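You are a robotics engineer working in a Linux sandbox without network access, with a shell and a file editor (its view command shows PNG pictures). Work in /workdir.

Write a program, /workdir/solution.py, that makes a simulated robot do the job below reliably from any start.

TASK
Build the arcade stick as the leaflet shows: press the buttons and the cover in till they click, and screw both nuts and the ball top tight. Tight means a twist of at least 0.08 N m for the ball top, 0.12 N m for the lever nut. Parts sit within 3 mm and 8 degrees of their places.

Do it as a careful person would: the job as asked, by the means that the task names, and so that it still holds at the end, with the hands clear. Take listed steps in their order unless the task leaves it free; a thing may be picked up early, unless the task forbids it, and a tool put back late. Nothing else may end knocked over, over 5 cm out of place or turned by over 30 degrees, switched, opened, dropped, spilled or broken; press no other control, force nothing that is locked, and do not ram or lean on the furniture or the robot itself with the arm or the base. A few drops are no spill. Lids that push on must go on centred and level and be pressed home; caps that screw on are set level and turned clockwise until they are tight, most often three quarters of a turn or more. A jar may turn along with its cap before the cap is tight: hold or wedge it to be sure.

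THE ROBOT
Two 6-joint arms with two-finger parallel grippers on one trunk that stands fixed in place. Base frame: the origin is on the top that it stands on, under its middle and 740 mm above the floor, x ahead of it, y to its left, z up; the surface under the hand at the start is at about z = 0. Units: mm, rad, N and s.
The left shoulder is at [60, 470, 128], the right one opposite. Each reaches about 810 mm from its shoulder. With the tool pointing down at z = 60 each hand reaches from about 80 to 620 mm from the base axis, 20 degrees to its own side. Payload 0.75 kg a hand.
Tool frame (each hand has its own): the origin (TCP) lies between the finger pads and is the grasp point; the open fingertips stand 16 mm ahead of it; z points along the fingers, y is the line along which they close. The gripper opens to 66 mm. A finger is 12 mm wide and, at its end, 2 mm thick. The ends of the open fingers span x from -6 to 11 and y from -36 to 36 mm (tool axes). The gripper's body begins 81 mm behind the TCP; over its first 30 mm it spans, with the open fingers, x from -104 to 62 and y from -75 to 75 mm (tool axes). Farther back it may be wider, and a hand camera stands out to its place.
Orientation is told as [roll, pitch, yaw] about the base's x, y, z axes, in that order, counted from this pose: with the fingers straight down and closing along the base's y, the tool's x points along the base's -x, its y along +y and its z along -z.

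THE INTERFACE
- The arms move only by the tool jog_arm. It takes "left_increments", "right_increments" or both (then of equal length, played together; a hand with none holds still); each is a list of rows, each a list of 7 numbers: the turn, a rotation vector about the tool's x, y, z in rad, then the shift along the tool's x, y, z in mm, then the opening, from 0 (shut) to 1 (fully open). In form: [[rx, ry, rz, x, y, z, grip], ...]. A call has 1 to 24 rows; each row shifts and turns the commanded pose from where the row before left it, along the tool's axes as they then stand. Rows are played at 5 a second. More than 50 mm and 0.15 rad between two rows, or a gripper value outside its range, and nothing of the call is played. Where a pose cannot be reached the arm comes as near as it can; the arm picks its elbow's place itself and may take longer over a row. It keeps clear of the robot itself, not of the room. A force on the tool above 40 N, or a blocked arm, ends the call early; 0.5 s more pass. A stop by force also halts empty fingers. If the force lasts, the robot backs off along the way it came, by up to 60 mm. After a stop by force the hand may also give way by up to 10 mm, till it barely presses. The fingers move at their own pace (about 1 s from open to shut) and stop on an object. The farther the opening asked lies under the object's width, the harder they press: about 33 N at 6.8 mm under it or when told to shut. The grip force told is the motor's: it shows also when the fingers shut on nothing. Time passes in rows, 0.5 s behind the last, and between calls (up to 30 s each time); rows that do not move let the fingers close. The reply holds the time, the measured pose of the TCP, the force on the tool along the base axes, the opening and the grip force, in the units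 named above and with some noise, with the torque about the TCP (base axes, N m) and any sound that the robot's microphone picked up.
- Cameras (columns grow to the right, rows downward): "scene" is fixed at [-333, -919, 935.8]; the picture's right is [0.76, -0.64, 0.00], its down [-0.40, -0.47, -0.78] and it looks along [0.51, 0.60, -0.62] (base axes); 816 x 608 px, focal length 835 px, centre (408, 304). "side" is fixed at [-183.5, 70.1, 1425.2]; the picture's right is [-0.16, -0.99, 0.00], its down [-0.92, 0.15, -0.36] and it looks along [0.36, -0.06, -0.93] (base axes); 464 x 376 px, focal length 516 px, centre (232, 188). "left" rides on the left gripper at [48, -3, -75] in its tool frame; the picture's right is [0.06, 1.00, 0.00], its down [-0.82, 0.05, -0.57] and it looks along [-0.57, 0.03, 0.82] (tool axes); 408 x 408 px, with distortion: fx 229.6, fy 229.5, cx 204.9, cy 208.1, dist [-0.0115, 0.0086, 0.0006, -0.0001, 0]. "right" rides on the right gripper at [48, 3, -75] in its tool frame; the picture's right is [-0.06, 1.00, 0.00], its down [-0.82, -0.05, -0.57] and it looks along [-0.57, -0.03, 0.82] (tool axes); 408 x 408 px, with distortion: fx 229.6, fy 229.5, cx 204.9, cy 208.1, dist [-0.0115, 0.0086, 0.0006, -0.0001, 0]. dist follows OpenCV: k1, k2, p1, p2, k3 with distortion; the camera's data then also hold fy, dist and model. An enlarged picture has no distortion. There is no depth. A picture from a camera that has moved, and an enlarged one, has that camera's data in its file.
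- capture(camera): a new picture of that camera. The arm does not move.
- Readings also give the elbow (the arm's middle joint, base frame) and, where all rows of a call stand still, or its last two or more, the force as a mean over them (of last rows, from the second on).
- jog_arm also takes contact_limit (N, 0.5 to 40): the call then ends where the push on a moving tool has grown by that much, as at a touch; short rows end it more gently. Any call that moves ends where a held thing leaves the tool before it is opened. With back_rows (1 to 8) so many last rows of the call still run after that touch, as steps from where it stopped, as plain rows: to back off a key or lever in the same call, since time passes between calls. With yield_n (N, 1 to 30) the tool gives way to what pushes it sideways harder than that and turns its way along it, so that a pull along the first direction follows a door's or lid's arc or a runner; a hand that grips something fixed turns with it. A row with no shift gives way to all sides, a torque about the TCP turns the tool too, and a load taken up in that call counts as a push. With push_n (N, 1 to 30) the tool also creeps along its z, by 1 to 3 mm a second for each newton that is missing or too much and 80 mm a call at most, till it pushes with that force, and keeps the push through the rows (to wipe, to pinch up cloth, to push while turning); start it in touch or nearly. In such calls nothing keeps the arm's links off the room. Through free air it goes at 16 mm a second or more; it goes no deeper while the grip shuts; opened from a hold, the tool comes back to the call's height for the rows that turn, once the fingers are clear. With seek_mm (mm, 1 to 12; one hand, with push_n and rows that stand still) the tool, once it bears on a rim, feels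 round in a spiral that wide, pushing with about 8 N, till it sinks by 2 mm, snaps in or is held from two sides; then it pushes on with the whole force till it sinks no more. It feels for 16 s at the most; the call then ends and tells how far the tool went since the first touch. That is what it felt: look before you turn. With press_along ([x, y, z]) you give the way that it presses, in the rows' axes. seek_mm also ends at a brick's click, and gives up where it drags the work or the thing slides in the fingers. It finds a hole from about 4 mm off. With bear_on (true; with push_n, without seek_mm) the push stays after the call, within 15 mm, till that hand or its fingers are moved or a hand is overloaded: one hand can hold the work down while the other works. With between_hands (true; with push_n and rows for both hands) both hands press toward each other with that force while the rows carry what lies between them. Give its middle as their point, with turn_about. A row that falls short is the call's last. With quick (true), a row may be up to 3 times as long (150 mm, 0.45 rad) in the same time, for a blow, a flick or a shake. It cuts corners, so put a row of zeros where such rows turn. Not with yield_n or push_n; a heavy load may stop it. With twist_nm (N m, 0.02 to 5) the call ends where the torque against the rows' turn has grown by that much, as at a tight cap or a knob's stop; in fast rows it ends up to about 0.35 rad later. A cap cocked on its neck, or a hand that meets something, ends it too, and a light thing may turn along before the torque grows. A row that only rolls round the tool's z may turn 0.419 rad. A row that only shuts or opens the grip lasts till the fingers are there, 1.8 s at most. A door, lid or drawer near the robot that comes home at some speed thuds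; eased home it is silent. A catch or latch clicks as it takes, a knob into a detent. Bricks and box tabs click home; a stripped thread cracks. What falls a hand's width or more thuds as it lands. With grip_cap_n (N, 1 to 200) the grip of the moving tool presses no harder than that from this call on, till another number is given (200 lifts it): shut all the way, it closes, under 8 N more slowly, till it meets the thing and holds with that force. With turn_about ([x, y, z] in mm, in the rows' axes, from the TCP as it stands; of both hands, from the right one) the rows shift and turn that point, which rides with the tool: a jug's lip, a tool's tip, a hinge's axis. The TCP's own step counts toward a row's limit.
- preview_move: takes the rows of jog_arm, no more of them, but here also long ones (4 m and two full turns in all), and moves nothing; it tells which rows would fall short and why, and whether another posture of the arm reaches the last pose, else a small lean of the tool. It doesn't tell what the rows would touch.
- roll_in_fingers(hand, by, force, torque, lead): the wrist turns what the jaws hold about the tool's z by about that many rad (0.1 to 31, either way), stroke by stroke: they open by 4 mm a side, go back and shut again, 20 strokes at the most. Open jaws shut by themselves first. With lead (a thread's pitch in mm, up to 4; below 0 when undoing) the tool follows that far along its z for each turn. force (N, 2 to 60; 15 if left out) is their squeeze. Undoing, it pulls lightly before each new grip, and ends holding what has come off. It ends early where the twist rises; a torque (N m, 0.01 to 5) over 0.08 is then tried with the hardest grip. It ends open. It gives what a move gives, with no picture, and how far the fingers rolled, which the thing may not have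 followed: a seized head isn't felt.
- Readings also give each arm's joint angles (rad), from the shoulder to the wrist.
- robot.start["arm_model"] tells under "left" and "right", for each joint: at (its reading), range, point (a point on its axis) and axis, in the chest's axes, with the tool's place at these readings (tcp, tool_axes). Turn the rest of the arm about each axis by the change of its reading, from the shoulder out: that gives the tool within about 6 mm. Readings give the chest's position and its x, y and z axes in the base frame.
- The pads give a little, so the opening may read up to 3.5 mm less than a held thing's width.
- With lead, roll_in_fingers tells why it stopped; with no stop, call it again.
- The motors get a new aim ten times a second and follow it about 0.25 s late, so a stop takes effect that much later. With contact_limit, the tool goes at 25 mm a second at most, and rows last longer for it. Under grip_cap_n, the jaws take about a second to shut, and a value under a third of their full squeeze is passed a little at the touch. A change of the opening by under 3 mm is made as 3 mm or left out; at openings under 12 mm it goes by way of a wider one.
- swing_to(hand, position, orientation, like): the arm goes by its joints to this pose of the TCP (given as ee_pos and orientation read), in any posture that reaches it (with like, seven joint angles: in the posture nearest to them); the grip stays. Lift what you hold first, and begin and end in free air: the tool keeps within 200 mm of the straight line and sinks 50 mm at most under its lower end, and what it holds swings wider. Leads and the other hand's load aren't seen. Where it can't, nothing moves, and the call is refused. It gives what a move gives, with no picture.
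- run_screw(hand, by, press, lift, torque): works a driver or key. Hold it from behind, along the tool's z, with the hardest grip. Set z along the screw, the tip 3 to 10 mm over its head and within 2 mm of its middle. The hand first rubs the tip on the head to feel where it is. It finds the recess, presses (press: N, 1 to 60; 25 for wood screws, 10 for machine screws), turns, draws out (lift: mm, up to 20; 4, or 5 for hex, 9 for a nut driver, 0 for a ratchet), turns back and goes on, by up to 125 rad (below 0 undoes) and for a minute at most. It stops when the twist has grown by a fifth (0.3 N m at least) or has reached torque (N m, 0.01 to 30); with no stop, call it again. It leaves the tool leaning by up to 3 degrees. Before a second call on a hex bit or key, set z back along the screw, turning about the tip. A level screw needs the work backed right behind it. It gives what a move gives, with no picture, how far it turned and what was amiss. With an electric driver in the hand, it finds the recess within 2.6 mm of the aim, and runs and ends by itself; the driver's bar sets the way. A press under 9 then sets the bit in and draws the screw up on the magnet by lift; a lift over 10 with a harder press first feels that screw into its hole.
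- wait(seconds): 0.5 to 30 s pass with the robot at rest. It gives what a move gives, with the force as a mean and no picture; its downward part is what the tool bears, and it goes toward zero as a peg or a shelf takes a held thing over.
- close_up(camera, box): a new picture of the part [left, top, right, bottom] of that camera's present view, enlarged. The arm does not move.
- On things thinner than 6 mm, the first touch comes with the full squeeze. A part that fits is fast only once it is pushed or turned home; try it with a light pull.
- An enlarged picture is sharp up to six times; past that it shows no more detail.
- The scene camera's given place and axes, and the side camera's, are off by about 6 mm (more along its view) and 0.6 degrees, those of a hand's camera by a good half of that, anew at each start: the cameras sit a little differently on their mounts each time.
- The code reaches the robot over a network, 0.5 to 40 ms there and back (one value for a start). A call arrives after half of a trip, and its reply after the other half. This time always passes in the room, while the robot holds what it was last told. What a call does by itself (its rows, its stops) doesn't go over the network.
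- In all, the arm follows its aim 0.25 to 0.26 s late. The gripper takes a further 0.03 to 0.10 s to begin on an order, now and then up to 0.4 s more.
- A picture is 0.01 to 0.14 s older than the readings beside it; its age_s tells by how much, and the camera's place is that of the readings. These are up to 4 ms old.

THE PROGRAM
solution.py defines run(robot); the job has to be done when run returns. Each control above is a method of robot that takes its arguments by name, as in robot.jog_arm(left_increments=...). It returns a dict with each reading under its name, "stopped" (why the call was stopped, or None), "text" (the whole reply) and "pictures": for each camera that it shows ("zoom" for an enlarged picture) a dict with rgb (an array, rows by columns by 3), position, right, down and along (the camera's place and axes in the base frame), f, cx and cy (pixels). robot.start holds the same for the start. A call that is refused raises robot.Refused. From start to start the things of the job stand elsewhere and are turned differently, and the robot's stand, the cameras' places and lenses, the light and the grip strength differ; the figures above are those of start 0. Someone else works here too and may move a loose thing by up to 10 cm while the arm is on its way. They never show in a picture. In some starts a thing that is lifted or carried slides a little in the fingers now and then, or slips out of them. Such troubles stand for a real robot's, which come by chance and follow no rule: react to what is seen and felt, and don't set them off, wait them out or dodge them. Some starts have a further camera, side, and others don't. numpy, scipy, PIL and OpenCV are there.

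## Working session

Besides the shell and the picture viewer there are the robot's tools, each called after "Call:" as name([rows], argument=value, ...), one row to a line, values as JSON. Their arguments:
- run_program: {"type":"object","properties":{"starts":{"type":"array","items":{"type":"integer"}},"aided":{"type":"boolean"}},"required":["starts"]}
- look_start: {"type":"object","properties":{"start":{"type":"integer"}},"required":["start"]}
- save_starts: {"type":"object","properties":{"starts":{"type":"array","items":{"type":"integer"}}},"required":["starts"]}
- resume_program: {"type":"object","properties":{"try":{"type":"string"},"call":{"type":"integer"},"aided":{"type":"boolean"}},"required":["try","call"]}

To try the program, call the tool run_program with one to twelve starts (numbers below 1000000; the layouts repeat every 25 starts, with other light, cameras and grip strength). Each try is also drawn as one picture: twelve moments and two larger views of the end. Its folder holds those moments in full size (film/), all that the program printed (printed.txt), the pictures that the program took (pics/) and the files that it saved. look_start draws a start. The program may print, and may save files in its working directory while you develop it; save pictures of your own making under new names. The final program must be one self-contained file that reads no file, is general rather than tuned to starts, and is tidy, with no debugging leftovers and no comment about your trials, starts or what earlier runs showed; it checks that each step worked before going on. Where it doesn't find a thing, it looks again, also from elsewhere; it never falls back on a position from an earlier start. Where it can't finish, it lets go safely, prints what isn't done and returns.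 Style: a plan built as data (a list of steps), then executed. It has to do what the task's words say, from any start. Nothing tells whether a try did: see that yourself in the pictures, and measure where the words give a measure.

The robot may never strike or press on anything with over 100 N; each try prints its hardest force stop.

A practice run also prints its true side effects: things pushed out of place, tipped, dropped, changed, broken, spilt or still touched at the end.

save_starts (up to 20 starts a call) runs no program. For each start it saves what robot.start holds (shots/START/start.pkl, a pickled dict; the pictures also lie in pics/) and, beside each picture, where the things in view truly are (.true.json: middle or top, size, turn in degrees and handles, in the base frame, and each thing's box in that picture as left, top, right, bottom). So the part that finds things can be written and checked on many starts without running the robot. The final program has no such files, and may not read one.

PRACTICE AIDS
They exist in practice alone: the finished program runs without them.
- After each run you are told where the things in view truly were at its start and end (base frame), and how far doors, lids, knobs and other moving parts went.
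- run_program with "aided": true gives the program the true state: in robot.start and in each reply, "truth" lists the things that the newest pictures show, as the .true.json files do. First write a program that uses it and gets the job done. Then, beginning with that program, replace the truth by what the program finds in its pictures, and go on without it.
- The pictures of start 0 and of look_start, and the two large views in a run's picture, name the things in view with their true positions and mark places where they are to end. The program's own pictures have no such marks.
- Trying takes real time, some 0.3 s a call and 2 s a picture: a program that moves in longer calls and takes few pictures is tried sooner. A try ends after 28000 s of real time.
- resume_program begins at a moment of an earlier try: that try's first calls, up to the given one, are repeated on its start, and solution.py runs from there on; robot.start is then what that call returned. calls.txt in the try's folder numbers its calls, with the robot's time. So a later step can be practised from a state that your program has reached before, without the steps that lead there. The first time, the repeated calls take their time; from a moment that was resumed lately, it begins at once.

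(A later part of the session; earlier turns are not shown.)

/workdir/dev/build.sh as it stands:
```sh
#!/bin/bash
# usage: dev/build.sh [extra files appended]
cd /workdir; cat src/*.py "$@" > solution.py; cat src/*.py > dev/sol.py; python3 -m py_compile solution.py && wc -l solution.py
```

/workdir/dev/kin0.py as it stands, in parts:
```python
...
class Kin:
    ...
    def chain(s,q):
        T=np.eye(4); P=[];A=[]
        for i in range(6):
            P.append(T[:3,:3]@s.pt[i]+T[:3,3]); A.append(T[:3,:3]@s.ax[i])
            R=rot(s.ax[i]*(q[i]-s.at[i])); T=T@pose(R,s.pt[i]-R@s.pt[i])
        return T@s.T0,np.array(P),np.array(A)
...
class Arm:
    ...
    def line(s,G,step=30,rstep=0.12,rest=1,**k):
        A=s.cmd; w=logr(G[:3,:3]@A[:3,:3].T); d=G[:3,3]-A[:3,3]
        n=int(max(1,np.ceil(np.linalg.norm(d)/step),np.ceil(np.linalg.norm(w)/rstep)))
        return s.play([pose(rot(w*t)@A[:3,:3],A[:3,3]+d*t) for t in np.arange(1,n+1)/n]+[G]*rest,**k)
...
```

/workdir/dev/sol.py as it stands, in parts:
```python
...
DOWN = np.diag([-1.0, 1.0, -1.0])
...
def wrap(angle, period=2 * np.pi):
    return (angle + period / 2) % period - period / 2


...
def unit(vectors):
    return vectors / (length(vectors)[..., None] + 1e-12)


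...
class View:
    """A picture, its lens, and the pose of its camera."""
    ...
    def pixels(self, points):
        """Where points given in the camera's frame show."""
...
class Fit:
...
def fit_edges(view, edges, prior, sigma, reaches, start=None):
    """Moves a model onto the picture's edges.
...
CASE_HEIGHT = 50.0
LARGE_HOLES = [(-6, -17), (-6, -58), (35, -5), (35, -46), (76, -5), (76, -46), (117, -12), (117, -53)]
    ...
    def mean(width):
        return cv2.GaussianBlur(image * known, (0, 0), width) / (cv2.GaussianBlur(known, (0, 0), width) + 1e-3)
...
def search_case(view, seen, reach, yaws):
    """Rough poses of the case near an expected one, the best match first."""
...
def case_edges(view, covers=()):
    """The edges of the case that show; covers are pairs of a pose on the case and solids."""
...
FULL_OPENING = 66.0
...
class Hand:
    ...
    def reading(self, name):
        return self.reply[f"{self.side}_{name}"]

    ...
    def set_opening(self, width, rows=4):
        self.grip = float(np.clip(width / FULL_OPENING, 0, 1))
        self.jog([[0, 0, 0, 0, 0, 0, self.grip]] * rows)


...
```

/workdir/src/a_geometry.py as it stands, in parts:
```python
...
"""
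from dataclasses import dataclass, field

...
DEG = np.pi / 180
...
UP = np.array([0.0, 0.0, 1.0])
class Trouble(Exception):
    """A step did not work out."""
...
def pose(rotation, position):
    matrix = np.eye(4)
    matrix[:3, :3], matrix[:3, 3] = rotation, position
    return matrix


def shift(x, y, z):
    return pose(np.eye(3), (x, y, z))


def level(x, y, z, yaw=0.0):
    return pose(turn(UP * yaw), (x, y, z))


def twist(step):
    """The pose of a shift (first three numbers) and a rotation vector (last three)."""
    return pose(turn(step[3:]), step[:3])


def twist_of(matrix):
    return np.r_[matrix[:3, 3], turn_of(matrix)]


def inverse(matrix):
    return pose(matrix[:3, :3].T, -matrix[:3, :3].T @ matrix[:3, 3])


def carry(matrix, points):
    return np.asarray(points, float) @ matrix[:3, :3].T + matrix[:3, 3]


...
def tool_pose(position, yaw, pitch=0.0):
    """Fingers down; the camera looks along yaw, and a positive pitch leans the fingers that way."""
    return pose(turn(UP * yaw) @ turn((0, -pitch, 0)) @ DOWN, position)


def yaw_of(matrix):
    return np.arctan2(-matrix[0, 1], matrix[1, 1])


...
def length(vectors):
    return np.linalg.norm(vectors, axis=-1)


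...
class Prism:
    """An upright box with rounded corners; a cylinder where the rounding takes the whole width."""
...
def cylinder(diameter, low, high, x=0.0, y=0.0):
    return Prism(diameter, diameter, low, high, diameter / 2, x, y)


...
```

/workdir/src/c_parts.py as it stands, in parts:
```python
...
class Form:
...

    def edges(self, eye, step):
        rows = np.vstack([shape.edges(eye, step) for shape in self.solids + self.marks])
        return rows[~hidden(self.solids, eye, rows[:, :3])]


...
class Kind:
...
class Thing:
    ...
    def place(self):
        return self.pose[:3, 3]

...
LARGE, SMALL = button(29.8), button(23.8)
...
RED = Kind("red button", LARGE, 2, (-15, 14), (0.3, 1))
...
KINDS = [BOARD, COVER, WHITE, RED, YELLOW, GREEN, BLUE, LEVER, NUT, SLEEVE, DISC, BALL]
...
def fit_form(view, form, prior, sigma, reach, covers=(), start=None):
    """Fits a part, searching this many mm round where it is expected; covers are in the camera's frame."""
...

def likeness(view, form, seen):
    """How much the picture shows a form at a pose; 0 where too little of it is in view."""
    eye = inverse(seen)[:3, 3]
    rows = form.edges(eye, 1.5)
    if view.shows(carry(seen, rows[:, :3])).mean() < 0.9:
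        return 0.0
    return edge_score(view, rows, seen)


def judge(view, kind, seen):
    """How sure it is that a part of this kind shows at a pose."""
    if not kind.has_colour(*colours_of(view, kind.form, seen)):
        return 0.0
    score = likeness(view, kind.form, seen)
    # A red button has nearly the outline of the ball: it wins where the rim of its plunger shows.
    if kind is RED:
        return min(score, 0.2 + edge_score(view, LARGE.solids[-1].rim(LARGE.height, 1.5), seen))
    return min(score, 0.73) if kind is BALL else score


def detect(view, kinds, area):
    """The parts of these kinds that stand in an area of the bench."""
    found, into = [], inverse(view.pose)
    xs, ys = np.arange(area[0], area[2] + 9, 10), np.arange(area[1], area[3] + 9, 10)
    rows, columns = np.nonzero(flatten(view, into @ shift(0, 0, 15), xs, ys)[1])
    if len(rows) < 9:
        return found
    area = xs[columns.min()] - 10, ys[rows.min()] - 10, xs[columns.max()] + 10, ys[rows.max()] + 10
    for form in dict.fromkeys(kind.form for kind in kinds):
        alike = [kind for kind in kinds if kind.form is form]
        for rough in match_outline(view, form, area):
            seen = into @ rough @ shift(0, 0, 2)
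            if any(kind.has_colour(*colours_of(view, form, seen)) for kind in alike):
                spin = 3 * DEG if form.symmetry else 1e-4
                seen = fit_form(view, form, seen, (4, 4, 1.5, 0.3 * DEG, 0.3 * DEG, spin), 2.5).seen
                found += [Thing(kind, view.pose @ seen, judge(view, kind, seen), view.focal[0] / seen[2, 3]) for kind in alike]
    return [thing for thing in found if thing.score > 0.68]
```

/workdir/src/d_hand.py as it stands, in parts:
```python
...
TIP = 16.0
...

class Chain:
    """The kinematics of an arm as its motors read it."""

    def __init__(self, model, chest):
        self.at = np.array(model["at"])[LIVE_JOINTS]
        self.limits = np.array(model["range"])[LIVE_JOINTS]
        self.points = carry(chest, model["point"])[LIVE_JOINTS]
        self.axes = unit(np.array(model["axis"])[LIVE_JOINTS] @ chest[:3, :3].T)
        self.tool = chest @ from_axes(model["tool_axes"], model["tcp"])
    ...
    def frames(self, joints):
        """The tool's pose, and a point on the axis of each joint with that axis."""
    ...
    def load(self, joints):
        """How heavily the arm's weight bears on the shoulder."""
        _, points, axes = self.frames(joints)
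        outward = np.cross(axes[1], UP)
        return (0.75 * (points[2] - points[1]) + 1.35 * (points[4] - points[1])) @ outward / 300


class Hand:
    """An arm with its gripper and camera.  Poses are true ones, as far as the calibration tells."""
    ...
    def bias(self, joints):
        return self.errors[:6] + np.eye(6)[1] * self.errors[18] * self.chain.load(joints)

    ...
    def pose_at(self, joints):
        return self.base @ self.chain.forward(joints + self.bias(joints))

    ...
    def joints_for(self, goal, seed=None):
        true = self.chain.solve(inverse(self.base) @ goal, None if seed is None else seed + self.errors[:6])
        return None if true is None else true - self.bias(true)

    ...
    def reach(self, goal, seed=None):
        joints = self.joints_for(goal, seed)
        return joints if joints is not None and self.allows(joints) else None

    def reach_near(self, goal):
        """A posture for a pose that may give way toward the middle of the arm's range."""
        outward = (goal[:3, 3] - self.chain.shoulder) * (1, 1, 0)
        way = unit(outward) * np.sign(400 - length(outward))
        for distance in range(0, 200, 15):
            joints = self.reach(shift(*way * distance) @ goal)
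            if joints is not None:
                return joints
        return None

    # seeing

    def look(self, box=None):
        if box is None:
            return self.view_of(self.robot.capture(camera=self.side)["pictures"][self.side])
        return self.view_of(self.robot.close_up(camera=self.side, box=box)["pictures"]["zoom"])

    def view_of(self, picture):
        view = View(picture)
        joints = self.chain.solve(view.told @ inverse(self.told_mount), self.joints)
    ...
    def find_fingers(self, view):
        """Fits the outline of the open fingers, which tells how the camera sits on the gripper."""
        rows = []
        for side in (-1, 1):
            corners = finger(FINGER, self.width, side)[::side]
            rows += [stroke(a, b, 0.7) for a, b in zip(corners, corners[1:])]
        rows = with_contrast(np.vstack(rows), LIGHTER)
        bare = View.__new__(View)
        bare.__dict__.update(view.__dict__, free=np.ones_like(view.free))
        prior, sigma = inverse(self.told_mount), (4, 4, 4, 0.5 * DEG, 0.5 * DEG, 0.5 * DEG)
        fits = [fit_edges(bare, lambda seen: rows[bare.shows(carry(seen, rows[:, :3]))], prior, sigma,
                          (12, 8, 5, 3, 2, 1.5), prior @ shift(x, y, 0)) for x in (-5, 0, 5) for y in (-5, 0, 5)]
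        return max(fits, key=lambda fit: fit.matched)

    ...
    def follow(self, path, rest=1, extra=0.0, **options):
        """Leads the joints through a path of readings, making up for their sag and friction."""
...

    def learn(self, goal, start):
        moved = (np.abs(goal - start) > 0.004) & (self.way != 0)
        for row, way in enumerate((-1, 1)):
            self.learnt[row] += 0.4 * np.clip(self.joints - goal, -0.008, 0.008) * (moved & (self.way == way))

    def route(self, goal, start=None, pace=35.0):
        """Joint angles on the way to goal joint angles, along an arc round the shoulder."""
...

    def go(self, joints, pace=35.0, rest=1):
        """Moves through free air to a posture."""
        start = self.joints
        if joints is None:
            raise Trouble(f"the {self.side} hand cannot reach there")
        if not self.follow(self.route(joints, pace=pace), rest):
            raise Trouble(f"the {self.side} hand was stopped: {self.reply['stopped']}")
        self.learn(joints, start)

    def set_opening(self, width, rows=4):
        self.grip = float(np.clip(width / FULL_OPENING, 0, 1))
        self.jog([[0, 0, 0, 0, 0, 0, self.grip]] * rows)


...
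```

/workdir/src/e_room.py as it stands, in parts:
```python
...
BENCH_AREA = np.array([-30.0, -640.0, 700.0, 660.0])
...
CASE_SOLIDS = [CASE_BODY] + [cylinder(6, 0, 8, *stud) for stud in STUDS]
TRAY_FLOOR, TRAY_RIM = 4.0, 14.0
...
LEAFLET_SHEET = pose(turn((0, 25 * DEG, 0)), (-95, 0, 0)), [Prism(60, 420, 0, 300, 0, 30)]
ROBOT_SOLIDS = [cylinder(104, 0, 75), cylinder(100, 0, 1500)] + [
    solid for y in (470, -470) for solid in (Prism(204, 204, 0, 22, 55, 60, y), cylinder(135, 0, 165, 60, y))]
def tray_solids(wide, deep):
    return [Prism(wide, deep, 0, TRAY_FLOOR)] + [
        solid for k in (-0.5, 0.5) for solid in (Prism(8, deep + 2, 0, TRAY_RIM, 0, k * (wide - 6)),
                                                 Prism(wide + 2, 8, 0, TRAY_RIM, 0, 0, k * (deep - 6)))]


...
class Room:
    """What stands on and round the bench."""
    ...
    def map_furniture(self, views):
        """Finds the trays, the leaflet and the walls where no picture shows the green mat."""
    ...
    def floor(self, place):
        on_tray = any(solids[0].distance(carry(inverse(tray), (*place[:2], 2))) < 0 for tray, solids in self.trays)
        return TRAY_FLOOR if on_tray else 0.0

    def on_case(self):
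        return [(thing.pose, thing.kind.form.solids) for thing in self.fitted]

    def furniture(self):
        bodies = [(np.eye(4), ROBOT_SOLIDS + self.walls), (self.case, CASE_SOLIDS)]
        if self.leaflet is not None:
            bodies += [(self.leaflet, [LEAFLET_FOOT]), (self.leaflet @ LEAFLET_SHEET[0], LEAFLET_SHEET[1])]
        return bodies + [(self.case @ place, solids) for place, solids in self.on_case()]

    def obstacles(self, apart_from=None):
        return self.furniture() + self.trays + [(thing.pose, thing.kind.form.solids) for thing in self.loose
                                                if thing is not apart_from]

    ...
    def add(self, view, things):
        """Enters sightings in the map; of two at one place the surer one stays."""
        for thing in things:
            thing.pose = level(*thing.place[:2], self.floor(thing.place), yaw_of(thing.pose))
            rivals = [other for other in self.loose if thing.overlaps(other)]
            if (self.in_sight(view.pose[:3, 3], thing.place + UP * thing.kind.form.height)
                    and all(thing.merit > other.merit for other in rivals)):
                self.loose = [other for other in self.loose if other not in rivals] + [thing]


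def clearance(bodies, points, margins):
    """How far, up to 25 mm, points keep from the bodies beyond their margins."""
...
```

View /workdir/v/b.png

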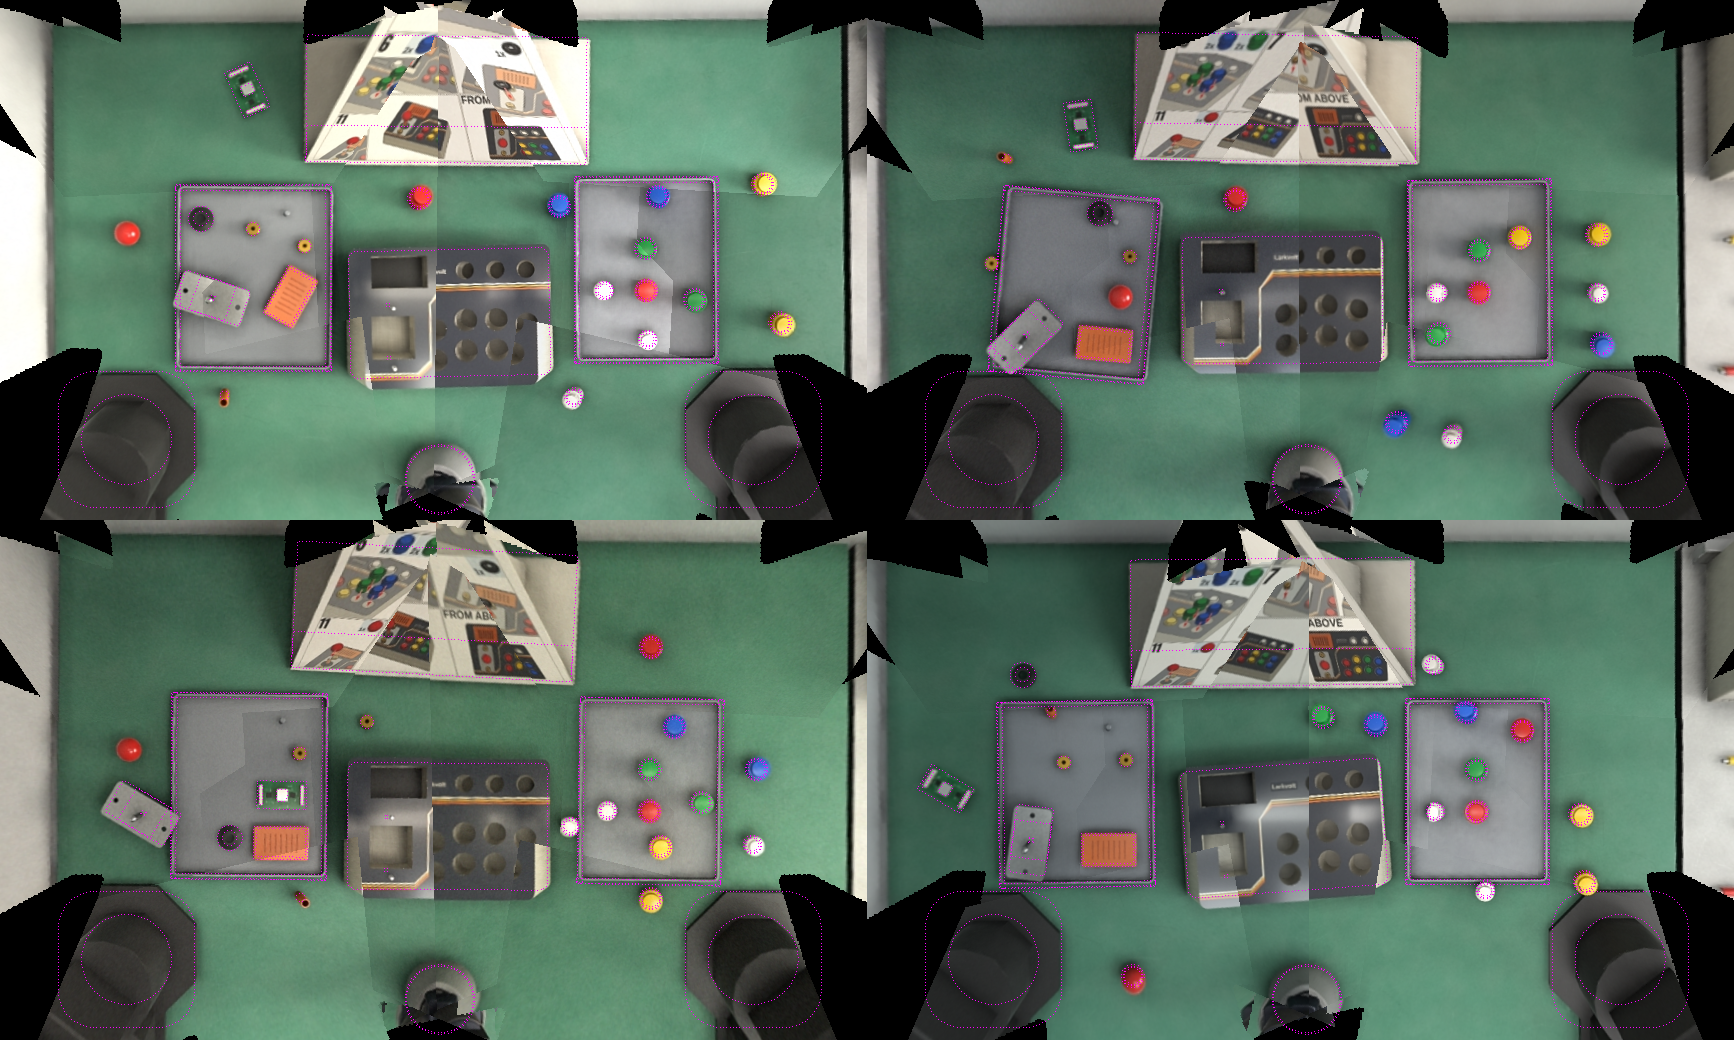

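```bash
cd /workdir
python3 - <<'E'
s=open('src/e_room.py').read()
s=s.replace("thing.place + UP * thing.kind.form.height)","thing.place + UP * min(thing.kind.form.height, 30))")
s=s.replace('''    return [Prism(wide, deep, 0, TRAY_FLOOR)] + [
        solid for k in (-0.5, 0.5) for solid in (Prism(8, deep + 2, 0, TRAY_RIM, 0, k * (wide - 6)),
                                                 Prism(wide + 2, 8, 0, TRAY_RIM, 0, 0, k * (deep - 6)))]''',
'''    return [Prism(wide, deep, -20, -4)] + [
        solid for k in (-0.5, 0.5) for solid in (Prism(7, deep + 2, 0, TRAY_RIM, 0, k * (wide - 5)),
                                                 Prism(wide + 2, 7, 0, TRAY_RIM, 0, 0, k * (deep - 5)))]''')
s=s.replace("(*place[:2], 2))) < 0","(*place[:2], -10))) < -2")
s=s.replace("bodies = [(np.eye(4), ROBOT_SOLIDS + self.walls), (self.case, CASE_SOLIDS)]","bodies = [(np.eye(4), ROBOT_SOLIDS + self.walls), (np.eye(4), [UNDER_THE_MAT]), (self.case, CASE_SOLIDS)]")
s=s.replace("ROBOT_SOLIDS = [","UNDER_THE_MAT = Prism(4000, 4000, -100, -8)\nROBOT_SOLIDS = [",1)
s=s.replace("cylinder(104, 0, 75), cylinder(100, 0, 1500)","cylinder(104, 0, 75), Prism(80, 110, 0, 170, 20), cylinder(70, 0, 1500)")
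open('src/e_room.py','w').write(s)

s=open('src/d_hand.py').read()
s=s.replace('''class Chain:''','''def box_skin(low, high, step):
    grid = np.stack(np.meshgrid(*[np.linspace(a, b, int((b - a) / step) + 2) for a, b in zip(low, high)]), -1).reshape(-1, 3)
    return grid[((grid == low) | (grid == high)).any(1)]


GRIPPER_BODY = np.vstack([box_skin(low, high, 22) for low, high in (
    ((-34, -76, -102), (28, 76, -73)), ((20, -22, -97), (62, 22, -73)),
    ((-112, -27, -137), (-34, 27, -95)), ((-40, -30, -220), (30, 30, -137)))])


def gripper_skin(width):
    """Points on the gripper, in the tool's frame, with the room that each is to keep."""
    rows = []
    for z in (16, 12, 8, 3, -3, -10, -20, -32, -45, -58, -72):
        back, front = np.interp(z, (-50, -15, 16), (-26, -12.7, -1.5)), np.interp(z, (-50, -10, 16), (27, 13.3, 8.4))
        inner, outer = 0.1 * (TIP - z), np.interp(z, (-45, -10, 16), (29, 13.5, 1.5))
        rows += [(x, k * (width / 2 + y), z, 0.04 * (TIP - z)) for k in (-1, 1) for y in (inner, outer)
                 for x in np.linspace(back, front, 3 if z > -5 else 5)]
    return np.vstack([rows, np.c_[GRIPPER_BODY, np.full(len(GRIPPER_BODY), 7.0)]])


class Chain:''')
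s=s.replace('''    # seeing
''','''    def skin(self, postures, width, load=None):
        """Points on the arm, its gripper and its load in these postures, with the room that each is to keep."""
        on_tool = gripper_skin(width)
        if load is not None:
            points = carry(load.pose, load.kind.form.skin)
            on_tool = np.vstack([on_tool, np.c_[points, np.zeros(len(points))]])
        rows = []
        for joints in postures:
            tool, points, _ = self.chain.frames(joints + self.bias(joints))
            forearm = np.linspace(points[4], points[2], 8)
            rows += [np.c_[carry(self.base @ tool, on_tool[:, :3]), on_tool[:, 3]], np.c_[forearm, np.full(8, 45.0)]]
        rows = np.vstack(rows)
        return rows[:, :3], rows[:, 3]

    # seeing
''')
s=s.replace('''        bare = View.__new__(View)
        bare.__dict__.update(view.__dict__, free=np.ones_like(view.free))
''','''        bare = copy(view)
        bare.free = np.ones_like(view.free)
''')
s=s.replace('''    def learn(self, goal, start):
        moved = (np.abs(goal - start) > 0.004) & (self.way != 0)
        for row, way in enumerate((-1, 1)):
            self.learnt[row] += 0.4 * np.clip(self.joints - goal, -0.008, 0.008) * (moved & (self.way == way))
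''','''    def learn(self, goal, rate):
        """Corrects the lag of the joints by how far they have missed a posture in free air."""
        for row, way in enumerate((-1, 1)):
            self.learnt[row] += rate * np.clip(self.joints - goal, -0.008, 0.008) * (self.way == way)
''')
i=s.index("    def go(self, joints")
j=s.index("    def set_opening")
s=s[:i]+'''    def line(self, goal, pace, start=None):
        """Joint angles on the straight way to a pose."""
        path = [self.joints if start is None else start]
        here = self.pose_at(path[0])
        step = twist_of(inverse(here) @ goal)
        count = int(max(length(step[:3]) / pace, length(step[3:]) / 0.1)) + 1
        for k in range(1, count + 1):
            path.append(self.joints_for(here @ twist(step * k / count), path[-1]))
            if path[-1] is None:
                raise Trouble(f"the {self.side} hand cannot reach there")
        return path[1:]

    def go(self, path, rest=1, rate=0.4):
        """Follows a path through free air."""
        if not self.follow(path, rest):
            raise Trouble(f"the {self.side} hand was stopped: {self.reply['stopped']}")
        self.learn(path[-1], rate)

    def miss(self, goal):
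        return self.pose[:3, 3] - goal[:3, 3]

    def settle(self, goal, tolerance, pace=12.0):
        """Goes straight to a pose and makes up for what the joints' friction leaves."""
        for _ in range(5):
            self.go(self.line(goal, pace), rate=0.7)
            if length(self.miss(goal) * (1, 1, 0.5)) < tolerance:
                break

'''+s[j:]
open('src/d_hand.py','w').write(s)

s=open('src/a_geometry.py').read()
s=s.replace("from dataclasses import dataclass, field","from copy import copy\nfrom dataclasses import dataclass\nfrom functools import cached_property")
open('src/a_geometry.py','w').write(s)

s=open('src/c_parts.py').read()
s=s.replace('''    def edges(self, eye, step):
        rows = np.vstack([shape''','''    @cached_property
    def skin(self):
        eyes = [(300, 0, 0), (0, 300, 0), (0, 0, 300)]
        return np.vstack([solid.edges(np.array(eye, float), 8)[:, :3] for solid in self.solids for eye in eyes])

    def grasp(self, yaw, pitch, off_axis):
        """The tool's pose on the part; the middle of the pads lies off the tool's axis."""
        rise = max(0.0, self.grip_depth * (np.cos(pitch) - 1) + 5 * abs(np.sin(pitch)))
        return tool_pose((0, 0, self.grip_height + rise), yaw, pitch) @ shift(-off_axis, 0, self.grip_depth - TIP)

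    def edges(self, eye, step):
        rows = np.vstack([shape''')
open('src/c_parts.py','w').write(s)
E
cat > src/f_bench.py <<'E'


# ---------------------------------------------------------------- getting about

WIDE_SEARCH, NEAR_SEARCH = (8, 6, 6, 4, 4, 3, 2, 1.5, 1.2), (4, 3, 2, 1.5, 1.2)
# Looks of the left hand, mirrored for the right: aim (x, y), yaw and pitch in degrees, distance.
CALIBRATION_LOOKS = [((0, 30), 0, 0, 290), ((-10, -20), 45, 0, 220), ((20, 80), 0, 0, 170),
                     ((-20, 40), -50, 28, 310), ((0, 50), -95, 32, 320), ((10, 50), -130, 20, 260),
                     ((-10, -10), -140, 0, 230), ((20, -30), -70, 0, 190), ((-20, 60), -90, -8, 200)]
SURVEY_LOOKS = [((300, 70), -90, 0, 390), ((80, 270), -170, 20, 390), ((300, 240), -90, 0, 390),
                ((550, 340), 0, 8, 390), ((330, 410), 90, 0, 390)]
SURVEY_BOXES = [None, [0, 0, 208, 208], [200, 0, 408, 208]]


def sight_pose(target, yaw, pitch, distance, angle=10 * DEG):
    """The tool's pose that shows a target at a distance, this far off the fingers' direction."""
    sight = np.array([48 - distance * np.sin(angle), 0, distance * np.cos(angle) - 75])
    return tool_pose(target, yaw, pitch) @ shift(*-sight)


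def raised(matrix, height):
    return shift(0, 0, height) @ matrix


def square(place, reach):
    return np.r_[np.maximum(place[:2] - reach, BENCH_AREA[:2]), np.minimum(place[:2] + reach, BENCH_AREA[2:])]


class Rig:
    """Both hands in the room: calibration, free moves and the survey."""

    def __init__(self, robot):
        self.hands = [Hand(robot, side) for side in ("left", "right")]
        self.room = Room()

    def other(self, hand):
        return self.hands[hand is self.hands[0]]

    def gap(self, hand, postures, width, load=None, apart_from=None):
        return clearance(self.room.obstacles(apart_from), *hand.skin(postures, width, load))

    def ways(self, hand, goal):
        """Paths to a posture, the plainest first."""
        def over(joints, height):
            here = hand.pose_at(joints)
            return joints if here[2, 3] >= height else hand.reach(raised(here, height - here[2, 3]), joints)

        ends = hand.joints, goal
        yield [goal]
        for height in (120, 150, 190):
            yield [over(joints, height) for joints in ends] + [goal]
        for x, y, height in ((330, 330, 170), (300, 230, 200), (380, 400, 230)):
            hubs = [hand.reach(pose(hand.pose_at(joints)[:3, :3], (x, hand.sign * y, height)), joints) for joints in ends]
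            yield [over(ends[0], 120)] + hubs + [over(goal, 120), goal]

    def travel(self, hand, goal):
        """Moves a hand to a posture, round whatever stands in the way."""
        if goal is None:
            raise Trouble(f"the {hand.side} hand cannot reach there")
        enough = min(15.0, self.gap(hand, [hand.joints, goal], hand.width, hand.held) - 1)
        best = (-np.inf, None)
        for stops in self.ways(hand, goal):
            path = [hand.joints]
            for stop in stops:
                if stop is not None and np.abs(stop - path[-1]).max() > 1e-4:
                    path += hand.route(stop, path[-1])
            halves = [(a + b) / 2 for a, b in zip(path, path[1:])]
            best = max(best, (self.gap(hand, path + halves, hand.width, hand.held), path), key=lambda entry: entry[0])
            if best[0] >= enough:
                break
        if best[0] < min(enough, 0.0):
            raise Trouble(f"the {hand.side} hand finds no free way")
        hand.go(best[1][1:] or [goal])

    def park(self, hand):
        aside = tool_pose((330, hand.sign * 400, 240), 0)
        if length(hand.miss(aside)) > 30:
            self.travel(hand, hand.reach(aside))

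    def take_turn(self, hand):
        self.park(self.other(hand))

    def sight_case(self, view, reach, turns):
        trials = search_case(view, inverse(view.pose) @ self.room.case, reach, np.arange(-turns, turns + 1, 2.5) * DEG)
        edges = case_edges(view, self.room.on_case())
        fits = [fit_edges(view, edges, trial, (30, 30, 30, 0.1, 0.1, 0.1), WIDE_SEARCH) for trial in trials[:3]]
        best = max(fits, key=lambda fit: fit.matched)
        return best if best.share > 0.6 and best.matched > 150 else None

    def calibrate(self):
        room, sightings = self.room, []
        fingers = {hand: hand.find_fingers(hand.look()) for hand in self.hands}
        for hand in self.hands:
            self.take_turn(hand)
            for (x, y), yaw, pitch, distance in CALIBRATION_LOOKS:
                aim = room.case[:3, 3] + (x, hand.sign * y, 0)
                self.travel(hand, hand.reach_near(sight_pose(aim, hand.sign * yaw * DEG, pitch * DEG, distance)))
                view = hand.look()
                known = sum(seen_by is hand for seen_by, _, _ in sightings)
                fit = self.sight_case(view, *((30, 5) if known else (110, 20)))
                if fit:
                    sightings.append((hand, view.joints, fit))
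                    if len(sightings) == 1:
                        seen = view.pose @ fit.seen
                        room.case = level(*seen[:2, 3], CASE_HEIGHT, yaw_of(seen))
                    if known in (0, 3):
                        room.case = calibrate(self.hands, fingers, sightings, room.case)
            if sum(seen_by is hand for seen_by, _, _ in sightings) < 4:
                raise Trouble(f"the {hand.side} camera does not find the case")
        room.case = calibrate(self.hands, fingers, sightings, room.case)

    def survey(self, hands):
        views = []
        for hand in hands:
            self.take_turn(hand)
            for (x, y), yaw, pitch, distance in SURVEY_LOOKS:
                aim = np.array([x, hand.sign * y, 0])
                self.travel(hand, hand.reach_near(sight_pose(aim, hand.sign * yaw * DEG, pitch * DEG, distance)))
                views += [hand.look(box) for box in SURVEY_BOXES]
        if self.room.leaflet is None:
            self.room.map_furniture(views[::len(SURVEY_BOXES)])
        for view in views:
            self.room.add(view, detect(view, KINDS, square(view.pose[:3, 3], 400)))
E
cat > dev/harness.py <<'E'


import pickle, time, os, sys, traceback
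np.set_printoptions(precision=2, suppress=True, linewidth=200)
class Counter:
    def __init__(self, robot, n=0):
        self._r, self.n, self.start, self.Refused = robot, n, robot.start, getattr(robot, 'Refused', Exception)
        self.trace = open('trace.txt', 'w')
    def __getattr__(self, name):
        f = getattr(self._r, name)
        def call(**k):
            self.n += 1
            r = f(**k)
            if name not in ('capture', 'close_up'):
                side = k.get('hand') or ('left' if 'left_increments' in k else 'right')
                t = r.get('text', '')
                extra = [l for l in t.split('\n') if l and not l.startswith(('left_', 'right_', 'clock', 'chest'))]
                self.trace.write(f"{self.n} {name} {side} rows={len(k.get(side + '_increments', []))} p={r[side + '_ee_pos']} F={r[side + '_force']} w={r[side + '_width']} g={r[side + '_finger_force']} stop={r['stopped']} {extra}\n")
            else:
                self.trace.write(f"{self.n} {name} {k}\n")
            self.trace.flush()
            return r
        return call
def _names():
    return {id(v): k for k, v in globals().items() if isinstance(v, (Kind, Form)) or (isinstance(v, type) and v.__module__ == Kind.__module__)} | {id(k.form): k.name for k in KINDS}
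def dump(obj, f):
    names = _names()
    class P(pickle.Pickler):
        def persistent_id(self, o): return 'ROBOT' if isinstance(o, Counter) else names.get(id(o))
    with open(f, 'wb') as o: P(o).dump(obj)
def undump(f, robot=None):
    forms = {k.name: k.form for k in KINDS}
    class U(pickle.Unpickler):
        def persistent_load(self, k): return robot if k == 'ROBOT' else forms.get(k) or globals()[k]
    return U(open(f, 'rb')).load()
def checkpoint(job, label=''):
    robot = job.hands[0].robot
    for h in job.hands: h.reply = {k: v for k, v in h.reply.items() if k != 'pictures'}
    dump(job, f'ck_{robot.n}.pkl'); print(f'[ck {robot.n}] {label}')
def restore(robot, name, n):
    robot = Counter(robot, n)
    return undump(f'/workdir/runs/{name}/ck_{n}.pkl', robot)
def overlay(view, items, name):
    s = 2
    im = cv2.resize(view.rgb[:, :, ::-1], None, fx=s, fy=s, interpolation=cv2.INTER_CUBIC)
    for rows, seen in items:
        for p in (view.pixels(carry(seen, rows[:, :3])) + .5) * s - .5:
            cv2.circle(im, (int(p[0] + .5), int(p[1] + .5)), 1, (255, 0, 255), -1)
    cv2.imwrite(name + '.png', im)
E
cat > dev/x4.py <<'E'
def run(robot):
    robot = Counter(robot)
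    rig = Rig(robot); t = time.time()
    rig.calibrate(); print(rig.room.case[:3, 3], time.time() - t)
    rig.survey(rig.hands); print(time.time() - t)
    for th in rig.room.loose: print(th.kind.name, th.place, round(th.score, 2), round(th.sharpness, 1))
    checkpoint(rig)
E
dev/build.sh dev/harness.py dev/x4.py
```

```text
1231 solution.py
```

Call:
run_program(starts=[0])

```text
start 0: the program ran to its end; ended at 119 s after 84 calls; force stops 0; side effects: none; picture: runs/013_start0/film.png
truly, at the start (base frame, mm): arcade stick case middle [252.0, -15.0, 29.0], turned -89.0 degrees; lever unit middle [278.0, 341.0, 39.0], turned -19.0 degrees; shaft sleeve middle [131.0, 324.0, 16.0], turned 77.0 degrees; dust disc middle [397.0, 357.0, 9.0], turned 13.0 degrees; encoder board middle [589.0, 285.0, 7.0], turned 24.0 degrees; large push button middle [284.0, -310.0, 17.0], turned -90.0 degrees; large push button middle [424.0, 29.0, 13.0], turned -159.0 degrees; large push button middle [233.0, -511.0, 13.0], turned -64.0 degrees; large push button middle [442.0, -487.0, 13.0], turned -73.0 degrees; large push button middle [270.0, -382.0, 17.0], turned -151.0 degrees; large push button middle [346.0, -310.0, 17.0], turned -90.0 degrees; large push button middle [411.0, -180.0, 13.0], turned -135.0 degrees; large push button middle [423.0, -329.0, 17.0], turned 91.0 degrees; small push button middle [124.0, -200.0, 13.0], turned 149.0 degrees; small push button middle [284.0, -248.0, 17.0], turned -90.0 degrees; small push button middle [211.0, -312.0, 17.0], turned -130.0 degrees
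truly, at the end (base frame, mm): arcade stick case middle [252.0, -15.0, 29.0], turned -89.0 degrees; lever unit middle [278.0, 341.0, 39.0], turned -19.0 degrees; shaft sleeve middle [131.0, 324.0, 16.0], turned 77.0 degrees; dust disc middle [397.0, 357.0, 9.0], turned 13.0 degrees; encoder board middle [589.0, 285.0, 7.0], turned 24.0 degrees; large push button middle [284.0, -310.0, 17.0], turned -90.0 degrees; large push button middle [424.0, 29.0, 13.0], turned -159.0 degrees; large push button middle [233.0, -511.0, 13.0], turned -64.0 degrees; large push button middle [442.0, -487.0, 13.0], turned -73.0 degrees; large push button middle [270.0, -382.0, 17.0], turned -151.0 degrees; large push button middle [346.0, -310.0, 17.0], turned -90.0 degrees; large push button middle [411.0, -180.0, 13.0], turned -135.0 degrees; large push button middle [423.0, -329.0, 17.0], turned 91.0 degrees; small push button middle [124.0, -200.0, 13.0], turned 149.0 degrees; small push button middle [284.0, -248.0, 17.0], turned -90.0 degrees; small push button middle [211.0, -312.0, 17.0], turned -130.0 degrees
[250.22 -14.36  50.  ] 54.95373749732971
126.13177037239075
red button [421.58  31.9    0.  ] 0.87 1.2
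cover [275.1 221.9   4. ] 0.95 0.6
sleeve [127.1  323.12   0.  ] 0.92 1.5
nut [350.63 203.39   4.  ] 0.95 1.2
nut [376.16 280.95   4.  ] 0.91 1.4
encoder board [584.89 289.92   0.  ] 0.83 1.2
dust disc [391.3  359.09   4.  ] 0.86 1.4
ball top [367.78 466.37   0.  ] 0.73 1.2
lever unit [272.57 341.48   4.  ] 0.69 1.4
white button [ 124.2  -201.06    0.  ] 0.74 1.4
blue button [ 424.23 -327.61    4.  ] 0.88 1.5
green button [ 346.62 -309.22    4.  ] 0.87 1.4
blue button [ 409.75 -178.85    0.  ] 0.85 1.2
white button [ 210.66 -312.13    4.  ] 0.78 1.5
white button [ 283.75 -247.36    4.  ] 0.73 1.3
yellow button [ 442.79 -485.23    0.  ] 0.86 1.6
yellow button [ 234.67 -510.45    0.  ] 0.77 1.1
green button [ 270.06 -382.63    4.  ] 0.9 1.3
red button [ 283.4  -309.82    4.  ] 0.9 1.5
[ck 84]
```

```bash
cd /workdir; python3 - <<'E'
s=open('src/c_parts.py').read()
s=s.replace("def likeness(view, form, seen):","def likeness(view, form, seen, in_view):").replace(".mean() < 0.9:",".mean() < in_view:")
s=s.replace("def judge(view, kind, seen):","def judge(view, kind, seen, in_view):").replace("likeness(view, kind.form, seen)","likeness(view, kind.form, seen, in_view)")
s=s.replace("def detect(view, kinds, area):","def detect(view, kinds, area, in_view=0.9):")
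s=s.replace('''                found += [Thing(kind, view.pose @ seen, judge(view, kind, seen), view.focal[0] / seen[2, 3]) for kind in alike]
    return [thing for thing in found if thing.score > 0.68]''','''                found += [Thing(kind, view.pose @ seen, judge(view, kind, seen, in_view), view.focal[0] / seen[2, 3])
                          for kind in alike]
    return [thing for thing in found if thing.score > 0.62]''')
open('src/c_parts.py','w').write(s)
E
cat > src/g_skills.py <<'E'


# ---------------------------------------------------------------- handling parts

PAD_MIDDLE = 3.4
STANDOFF = 70.0
AHEAD_BOX = [84, 10, 324, 250]
PITCHES = np.array([0, 12, -12, 22, -22, 32, -30, 40]) * DEG


@dataclass
class Step:
    """A part, its seat on the case, and how far over the seat it first meets anything."""
    kind: Kind
    seat: np.ndarray
    entry: float
    method: str


@dataclass
class Grasp:
    hand: Hand
    on_part: np.ndarray
    opening: float
    cost: float


def shortfall(gap):
    return np.inf if gap < 0.5 else 12 / gap + max(0.0, 6 - gap)


class Fitter(Rig):
    def grasps(self, thing, hand, off_axis):
        """The ways in which a hand can take a part where it stands, with what speaks against each."""
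        form = thing.kind.form
        for pitch in PITCHES:
            found = []
            for yaw in form.grip_yaws:
                on_part = form.grasp(yaw, pitch, off_axis)
                tool = thing.pose @ on_part
                joints = hand.reach(tool)
                before = None if joints is None else hand.reach(tool @ shift(0, 0, -STANDOFF), joints)
                if before is None or abs(joints[5]) > 2.7:
                    continue
                postures = [joints + t * (before - joints) for t in (0, 0.15, 0.3, 0.6, 1)]
                for slack, cost in ((12, 0), (7, 3)):
                    cost += shortfall(self.gap(hand, postures, form.grip_width + slack, apart_from=thing))
                    found.append(Grasp(hand, on_part, form.grip_width + slack, cost + abs(pitch) / (4 * DEG) + 0.4 * abs(joints[5])))
                    if cost < 3:
                        break
            yield from sorted((grasp for grasp in found if grasp.cost < np.inf), key=lambda grasp: grasp.cost)[:4]

    def placing(self, hand, form, in_hand, seat, rise):
        """The best turn of a part on its seat, as a cost and the part's pose; in_hand is its pose in the tool's frame."""
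        best = (np.inf, None)
        inward = unit((self.room.case[:3, 3] - seat[:3, 3]) * (1, 1, 0))
        for yaw in np.arange(0, 2 * np.pi - 0.01, form.symmetry or 15 * DEG):
            placed = seat @ level(0, 0, 0, yaw)
            tool = placed @ inverse(in_hand)
            joints = hand.reach(tool)
            above = None if joints is None else hand.reach(raised(tool, rise), joints)
            if above is not None and abs(joints[5]) < 2.8:
                gap = self.gap(hand, [hand.reach(raised(tool, 6), joints), above], form.grip_width + 6)
                cost = shortfall(gap + 2) + 1.5 * (1 - tool[:3, 0] @ inward) + 0.3 * abs(joints[5])
                best = min(best, (cost, placed), key=lambda entry: entry[0])
        return best

    def measure(self, hand, view, thing, reach):
        """The pose in which a part stands, as this hand's camera sees it."""
        form = thing.kind.form
        sigma = (4, 4, 3, 0.5 * DEG, 0.5 * DEG, 3 * DEG if form.symmetry else 1e-4)
        seen = view.pose @ fit_form(view, form, inverse(view.pose) @ thing.pose, sigma, reach).seen
        return level(*seen[:3, 3], yaw_of(seen))

    def pick(self, thing, grasp):
        hand, form = grasp.hand, thing.kind.form
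        self.take_turn(hand)
        hand.grip = 1.0
        self.travel(hand, hand.reach(thing.pose @ grasp.on_part @ shift(0, 0, -STANDOFF)))
        view = hand.look(AHEAD_BOX)
        found = detect(view, [thing.kind], square(thing.place, 25 + form.radius), 0.5)
        print("  found", [(t.place, round(t.score, 2)) for t in found])
        thing.pose = level(*found[0].place, yaw_of(thing.pose) + (wrap(yaw_of(found[0].pose) - yaw_of(thing.pose), form.symmetry) if form.symmetry else 0))
        thing.pose = self.measure(hand, view, thing, 1.5)
        print("  m1", thing.place, yaw_of(thing.pose) / DEG)
        hand.grip = grasp.opening / FULL_OPENING
        hand.settle(thing.pose @ grasp.on_part @ shift(0, 0, -28), 2.5)
        thing.pose = self.measure(hand, hand.look(AHEAD_BOX), thing, 1.5)
        print("  m2", thing.place, yaw_of(thing.pose) / DEG)
        tool = thing.pose @ grasp.on_part
        hand.settle(tool, 0.9, 7.0)
        print("  at", hand.miss(tool))
        hand.follow([hand.joints], rest=0)
        hand.set_opening(0, 2)
        print("  width", hand.width, hand.reading("finger_force"), hand.miss(tool))
        hand.held = Thing(thing.kind, inverse(grasp.on_part))
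        self.room.loose.remove(thing)
        hand.go(hand.line(raised(hand.pose, 50), 12.0))
        self.feel(hand, hand.look(AHEAD_BOX))

    def feel(self, hand, view):
        """Measures how the part sits in the fingers."""
        form = hand.held.kind.form
        sigma = (2, 2, 2, 1.5 * DEG, 1.5 * DEG, 2 * DEG if form.symmetry else 1e-4)
        fit = fit_form(view, form, inverse(hand.mount) @ hand.held.pose, sigma, 2.5)
        change = twist_of(inverse(hand.held.pose) @ hand.mount @ fit.seen)
        print("  in hand", change[:3], change[3:] / DEG, fit.matched, fit.tried, "w", hand.width)
        hand.held.pose = hand.mount @ fit.seen

    def aim(self, hand, view, placed):
        """The tool's pose that puts the held part at a pose on the case, as the picture shows both."""
        held = hand.held
        into = inverse(view.pose) @ self.room.case
        covers = self.room.on_case() + [(inverse(into) @ inverse(hand.mount) @ held.pose, held.kind.form.solids)]
        fit = fit_edges(view, case_edges(view, covers), into, (3, 3, 2, 0.3 * DEG, 0.3 * DEG, 1 * DEG), WIDE_SEARCH[2:])
        change = twist_of(inverse(into) @ fit.seen)
        print("  case", change[:3], change[3:] / DEG, fit.matched, fit.tried)
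        return view.pose @ fit.seen @ placed @ inverse(held.pose)
E
cat > dev/dbg.py <<'E'

_fit_edges = fit_edges
DRAW = [False, 0]
def fit_edges(view, edges, prior, sigma, reaches, start=None):
    fit = _fit_edges(view, edges, prior, sigma, reaches, start)
    if DRAW[0] and sys._getframe(2).f_code.co_name != 'detect':
        view.items = getattr(view, 'items', []) + [(edges(fit.seen), fit.seen)]
        if not hasattr(view, 'name'): DRAW[1] += 1; view.name = f'o{DRAW[1]:02d}'
        overlay(view, view.items, view.name)
    return fit
def upgrade(job):
    job.__class__ = Fitter
    return job
E
cat > dev/x5.py <<'E'
def run(robot):
    job = upgrade(restore(robot, '013_start0', 84)); DRAW[0] = True
    L, R = job.hands; room = job.room
    thing = min((t for t in room.loose if t.kind is RED), key=lambda t: t.place[1])
    t = time.time(); gs = list(job.grasps(thing, R, PAD_MIDDLE)); print(time.time() - t, [round(g.cost, 1) for g in gs])
    g = min(gs, key=lambda g: g.cost)
    job.pick(thing, g); hand = R
    checkpoint(job, 'picked')
    seat = level(*LARGE_HOLES[0], -17)
    cost, placed = job.placing(hand, LARGE, hand.held.pose, room.case @ seat, 60); print(cost)
    placed = inverse(room.case) @ placed
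    tool = room.case @ placed @ inverse(hand.held.pose)
    job.travel(hand, hand.reach(raised(tool, 17 + 35)))
    view = hand.look(); job.feel(hand, view); tool = job.aim(hand, view, placed)
    for k in range(2):
        hand.settle(raised(tool, 17 + 4), 0.4, 8); print('miss', hand.miss(raised(tool, 21)), hand.robot.n)
        view = hand.look(); job.feel(hand, view); tool = job.aim(hand, view, placed); print('miss', hand.miss(raised(tool, 21)))
    checkpoint(job, 'hover')
    for z in (16, 12, 8, 5):
        hand.follow(hand.line(raised(tool, z), 2.5)); print(z, hand.miss(tool), hand.reading('force'))
    hand.look(AHEAD_BOX)
    hand.set_opening(40); hand.look(AHEAD_BOX)
    hand.go(hand.line(raised(tool, 35), 10)); hand.look(AHEAD_BOX)
    hand.held = None
    hand.set_opening(0, 5)
    checkpoint(job, 'released')
    top = tool @ np.linalg.inv(np.eye(4))
    press = tool_pose(carry(room.case @ seat, (0, 0, 25.2)), yaw_of(tool @ DOWN4)) @ shift(-PAD_MIDDLE, 0, -TIP)
    hand.settle(raised(press, 20), 1)
    for z in (12, 8, 4, 0, -5, -10, -15, -20):
        hand.follow(hand.line(raised(press, z), 4), rest=2); print(z, hand.miss(press), hand.reading('force'), hand.reply['text'][-100:].replace('\n', '|') if 'click' in hand.reply['text'] else '')
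    hand.go(hand.line(raised(press, 40), 10)); hand.set_opening(66); hand.look(AHEAD_BOX)
DOWN4 = pose(DOWN, (0, 0, 0))
E
dev/build.sh dev/harness.py dev/dbg.py dev/x5.py; tail -3 runs/013_start0/calls.txt; ls runs/013_start0
```

```text
1389 solution.py
82 119.4 s capture
83 119.4 s close_up
84 119.4 s close_up
calls.txt
ck_84.pkl
film
film.png
pics
printed.txt
solution.py
trace.txt
```

Call:
resume_program(try="013_start0", call=84)

```text
start 0: the program ran to its end; ended at 178 s after 49 calls; force stops 0; side effects: none; picture: runs/014_start0/film.png
truly, at the start (base frame, mm): arcade stick case middle [252.0, -15.0, 29.0], turned -89.0 degrees; lever unit middle [278.0, 341.0, 39.0], turned -19.0 degrees; shaft sleeve middle [131.0, 324.0, 16.0], turned 77.0 degrees; dust disc middle [397.0, 357.0, 9.0], turned 13.0 degrees; encoder board middle [589.0, 285.0, 7.0], turned 24.0 degrees; large push button middle [284.0, -310.0, 17.0], turned -90.0 degrees; large push button middle [424.0, 29.0, 13.0], turned -159.0 degrees; large push button middle [233.0, -511.0, 13.0], turned -64.0 degrees; large push button middle [442.0, -487.0, 13.0], turned -73.0 degrees; large push button middle [270.0, -382.0, 17.0], turned -151.0 degrees; large push button middle [346.0, -310.0, 17.0], turned -90.0 degrees; large push button middle [411.0, -180.0, 13.0], turned -135.0 degrees; large push button middle [423.0, -329.0, 17.0], turned 91.0 degrees; small push button middle [124.0, -200.0, 13.0], turned 149.0 degrees; small push button middle [284.0, -248.0, 17.0], turned -90.0 degrees; small push button middle [211.0, -312.0, 17.0], turned -130.0 degrees
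truly, at the end (base frame, mm): arcade stick case middle [252.0, -15.0, 29.0], turned -89.0 degrees; lever unit middle [278.0, 341.0, 39.0], turned -19.0 degrees; shaft sleeve middle [131.0, 324.0, 16.0], turned 77.0 degrees; dust disc middle [397.0, 357.0, 9.0], turned 13.0 degrees; encoder board middle [589.0, 285.0, 7.0], turned 24.0 degrees; large push button middle [235.0, -9.0, 46.0], turned 17.0 degrees; large push button middle [424.0, 29.0, 13.0], turned -159.0 degrees; large push button middle [233.0, -511.0, 13.0], turned -64.0 degrees; large push button middle [442.0, -487.0, 13.0], turned -73.0 degrees; large push button middle [270.0, -382.0, 17.0], turned -152.0 degrees; large push button middle [346.0, -310.0, 17.0], turned -90.0 degrees; large push button middle [411.0, -180.0, 13.0], turned -135.0 degrees; large push button middle [423.0, -329.0, 17.0], turned 91.0 degrees; small push button middle [124.0, -200.0, 13.0], turned 149.0 degrees; small push button middle [284.0, -248.0, 17.0], turned -90.0 degrees; small push button middle [211.0, -312.0, 17.0], turned -131.0 degrees
1.1765151023864746 [np.float64(0.6), np.float64(0.7), np.float64(0.8), np.float64(0.9), np.float64(3.6), np.float64(3.7), np.float64(3.9), np.float64(3.9), np.float64(3.7), np.float64(3.8), np.float64(3.8), np.float64(3.9), np.float64(6.5), np.float64(6.7), np.float64(6.8), np.float64(6.9), np.float64(6.3), np.float64(6.3), np.float64(6.4), np.float64(6.4), np.float64(9.3), np.float64(9.4), np.float64(9.5), np.float64(9.6), np.float64(8.3), np.float64(8.3), np.float64(8.5), np.float64(8.5), np.float64(11.5), np.float64(11.6), np.float64(11.6), np.float64(11.7)]
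  found [(array([ 285.16, -309.13,    3.04]), 0.88)]
  m1 [ 285.11 -309.14    3.34] 5.06861469430824e-05
  m2 [ 285.4  -309.22    2.89] 0.0006745274920599496
  at [-0.07 -0.09 -0.55]
  width 31.9 32.6 [-0.58  0.6  -0.27]
  in hand [ 0.16 -0.1   0.29] [ 0.4  -0.55  0.  ] 271 376 w 31.9
[ck 94] picked
6.158136299228037
  in hand [-0.78 -0.39  0.9 ] [-0.71  1.36 -0.  ] 230 376 w 31.9
  case [-0.02 -0.43 -0.04] [ 0.14 -0.07 -0.08] 334 391
miss [-0.35  0.42  0.16] 101
  in hand [-0.39  0.17  0.27] [0.93 0.75 0.  ] 215 377 w 31.9
  case [-0.23  0.09  0.06] [ 0.07 -0.06 -0.1 ] 237 291
miss [0.19 0.08 0.32]
miss [-1.12 -0.62 -0.01] 107
  in hand [-0.05  0.16 -0.  ] [ 0.73 -0.02  0.  ] 217 375 w 31.9
  case [-0.1  -0.2   0.08] [ 0.1  -0.05 -0.11] 241 291
miss [-0.06 -0.48  0.1 ]
[ck 108] hover
16 [-1.34 -0.77 15.31] [1.8, 4.5, 1.1]
12 [-0.15 -0.61 12.08] [-0.9, 0.1, 1.6]
8 [-0.67 -0.72  6.82] [1.5, 1.8, 2.2]
5 [-0.18 -0.53  5.81] [-1.2, -3.4, 2.7]
[ck 118] released
12 [-0.23 -1.81 12.76] [0.0, -0.5, 2.3] 
8 [ 0.64  0.98 10.34] [-1.8, -5.7, -0.6] 
4 [-0.74 -0.79  3.23] [0.5, 1.6, 1.9] 
0 [-0.53 -0.81  1.92] [-2.2, -6.2, 2.6] 
-5 [-0.35 -0.3   1.63] [-0.9, 0.8, 14.8] 
-10 [-0.36 -0.29  1.65] [-0.8, -1.7, 17.0] 
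-15 [-0.67 -0.79  0.85] [-3.5, -8.8, 22.4] 
-20 [-0.71 -0.97  0.78] [-3.9, -10.6, 26.6]
```

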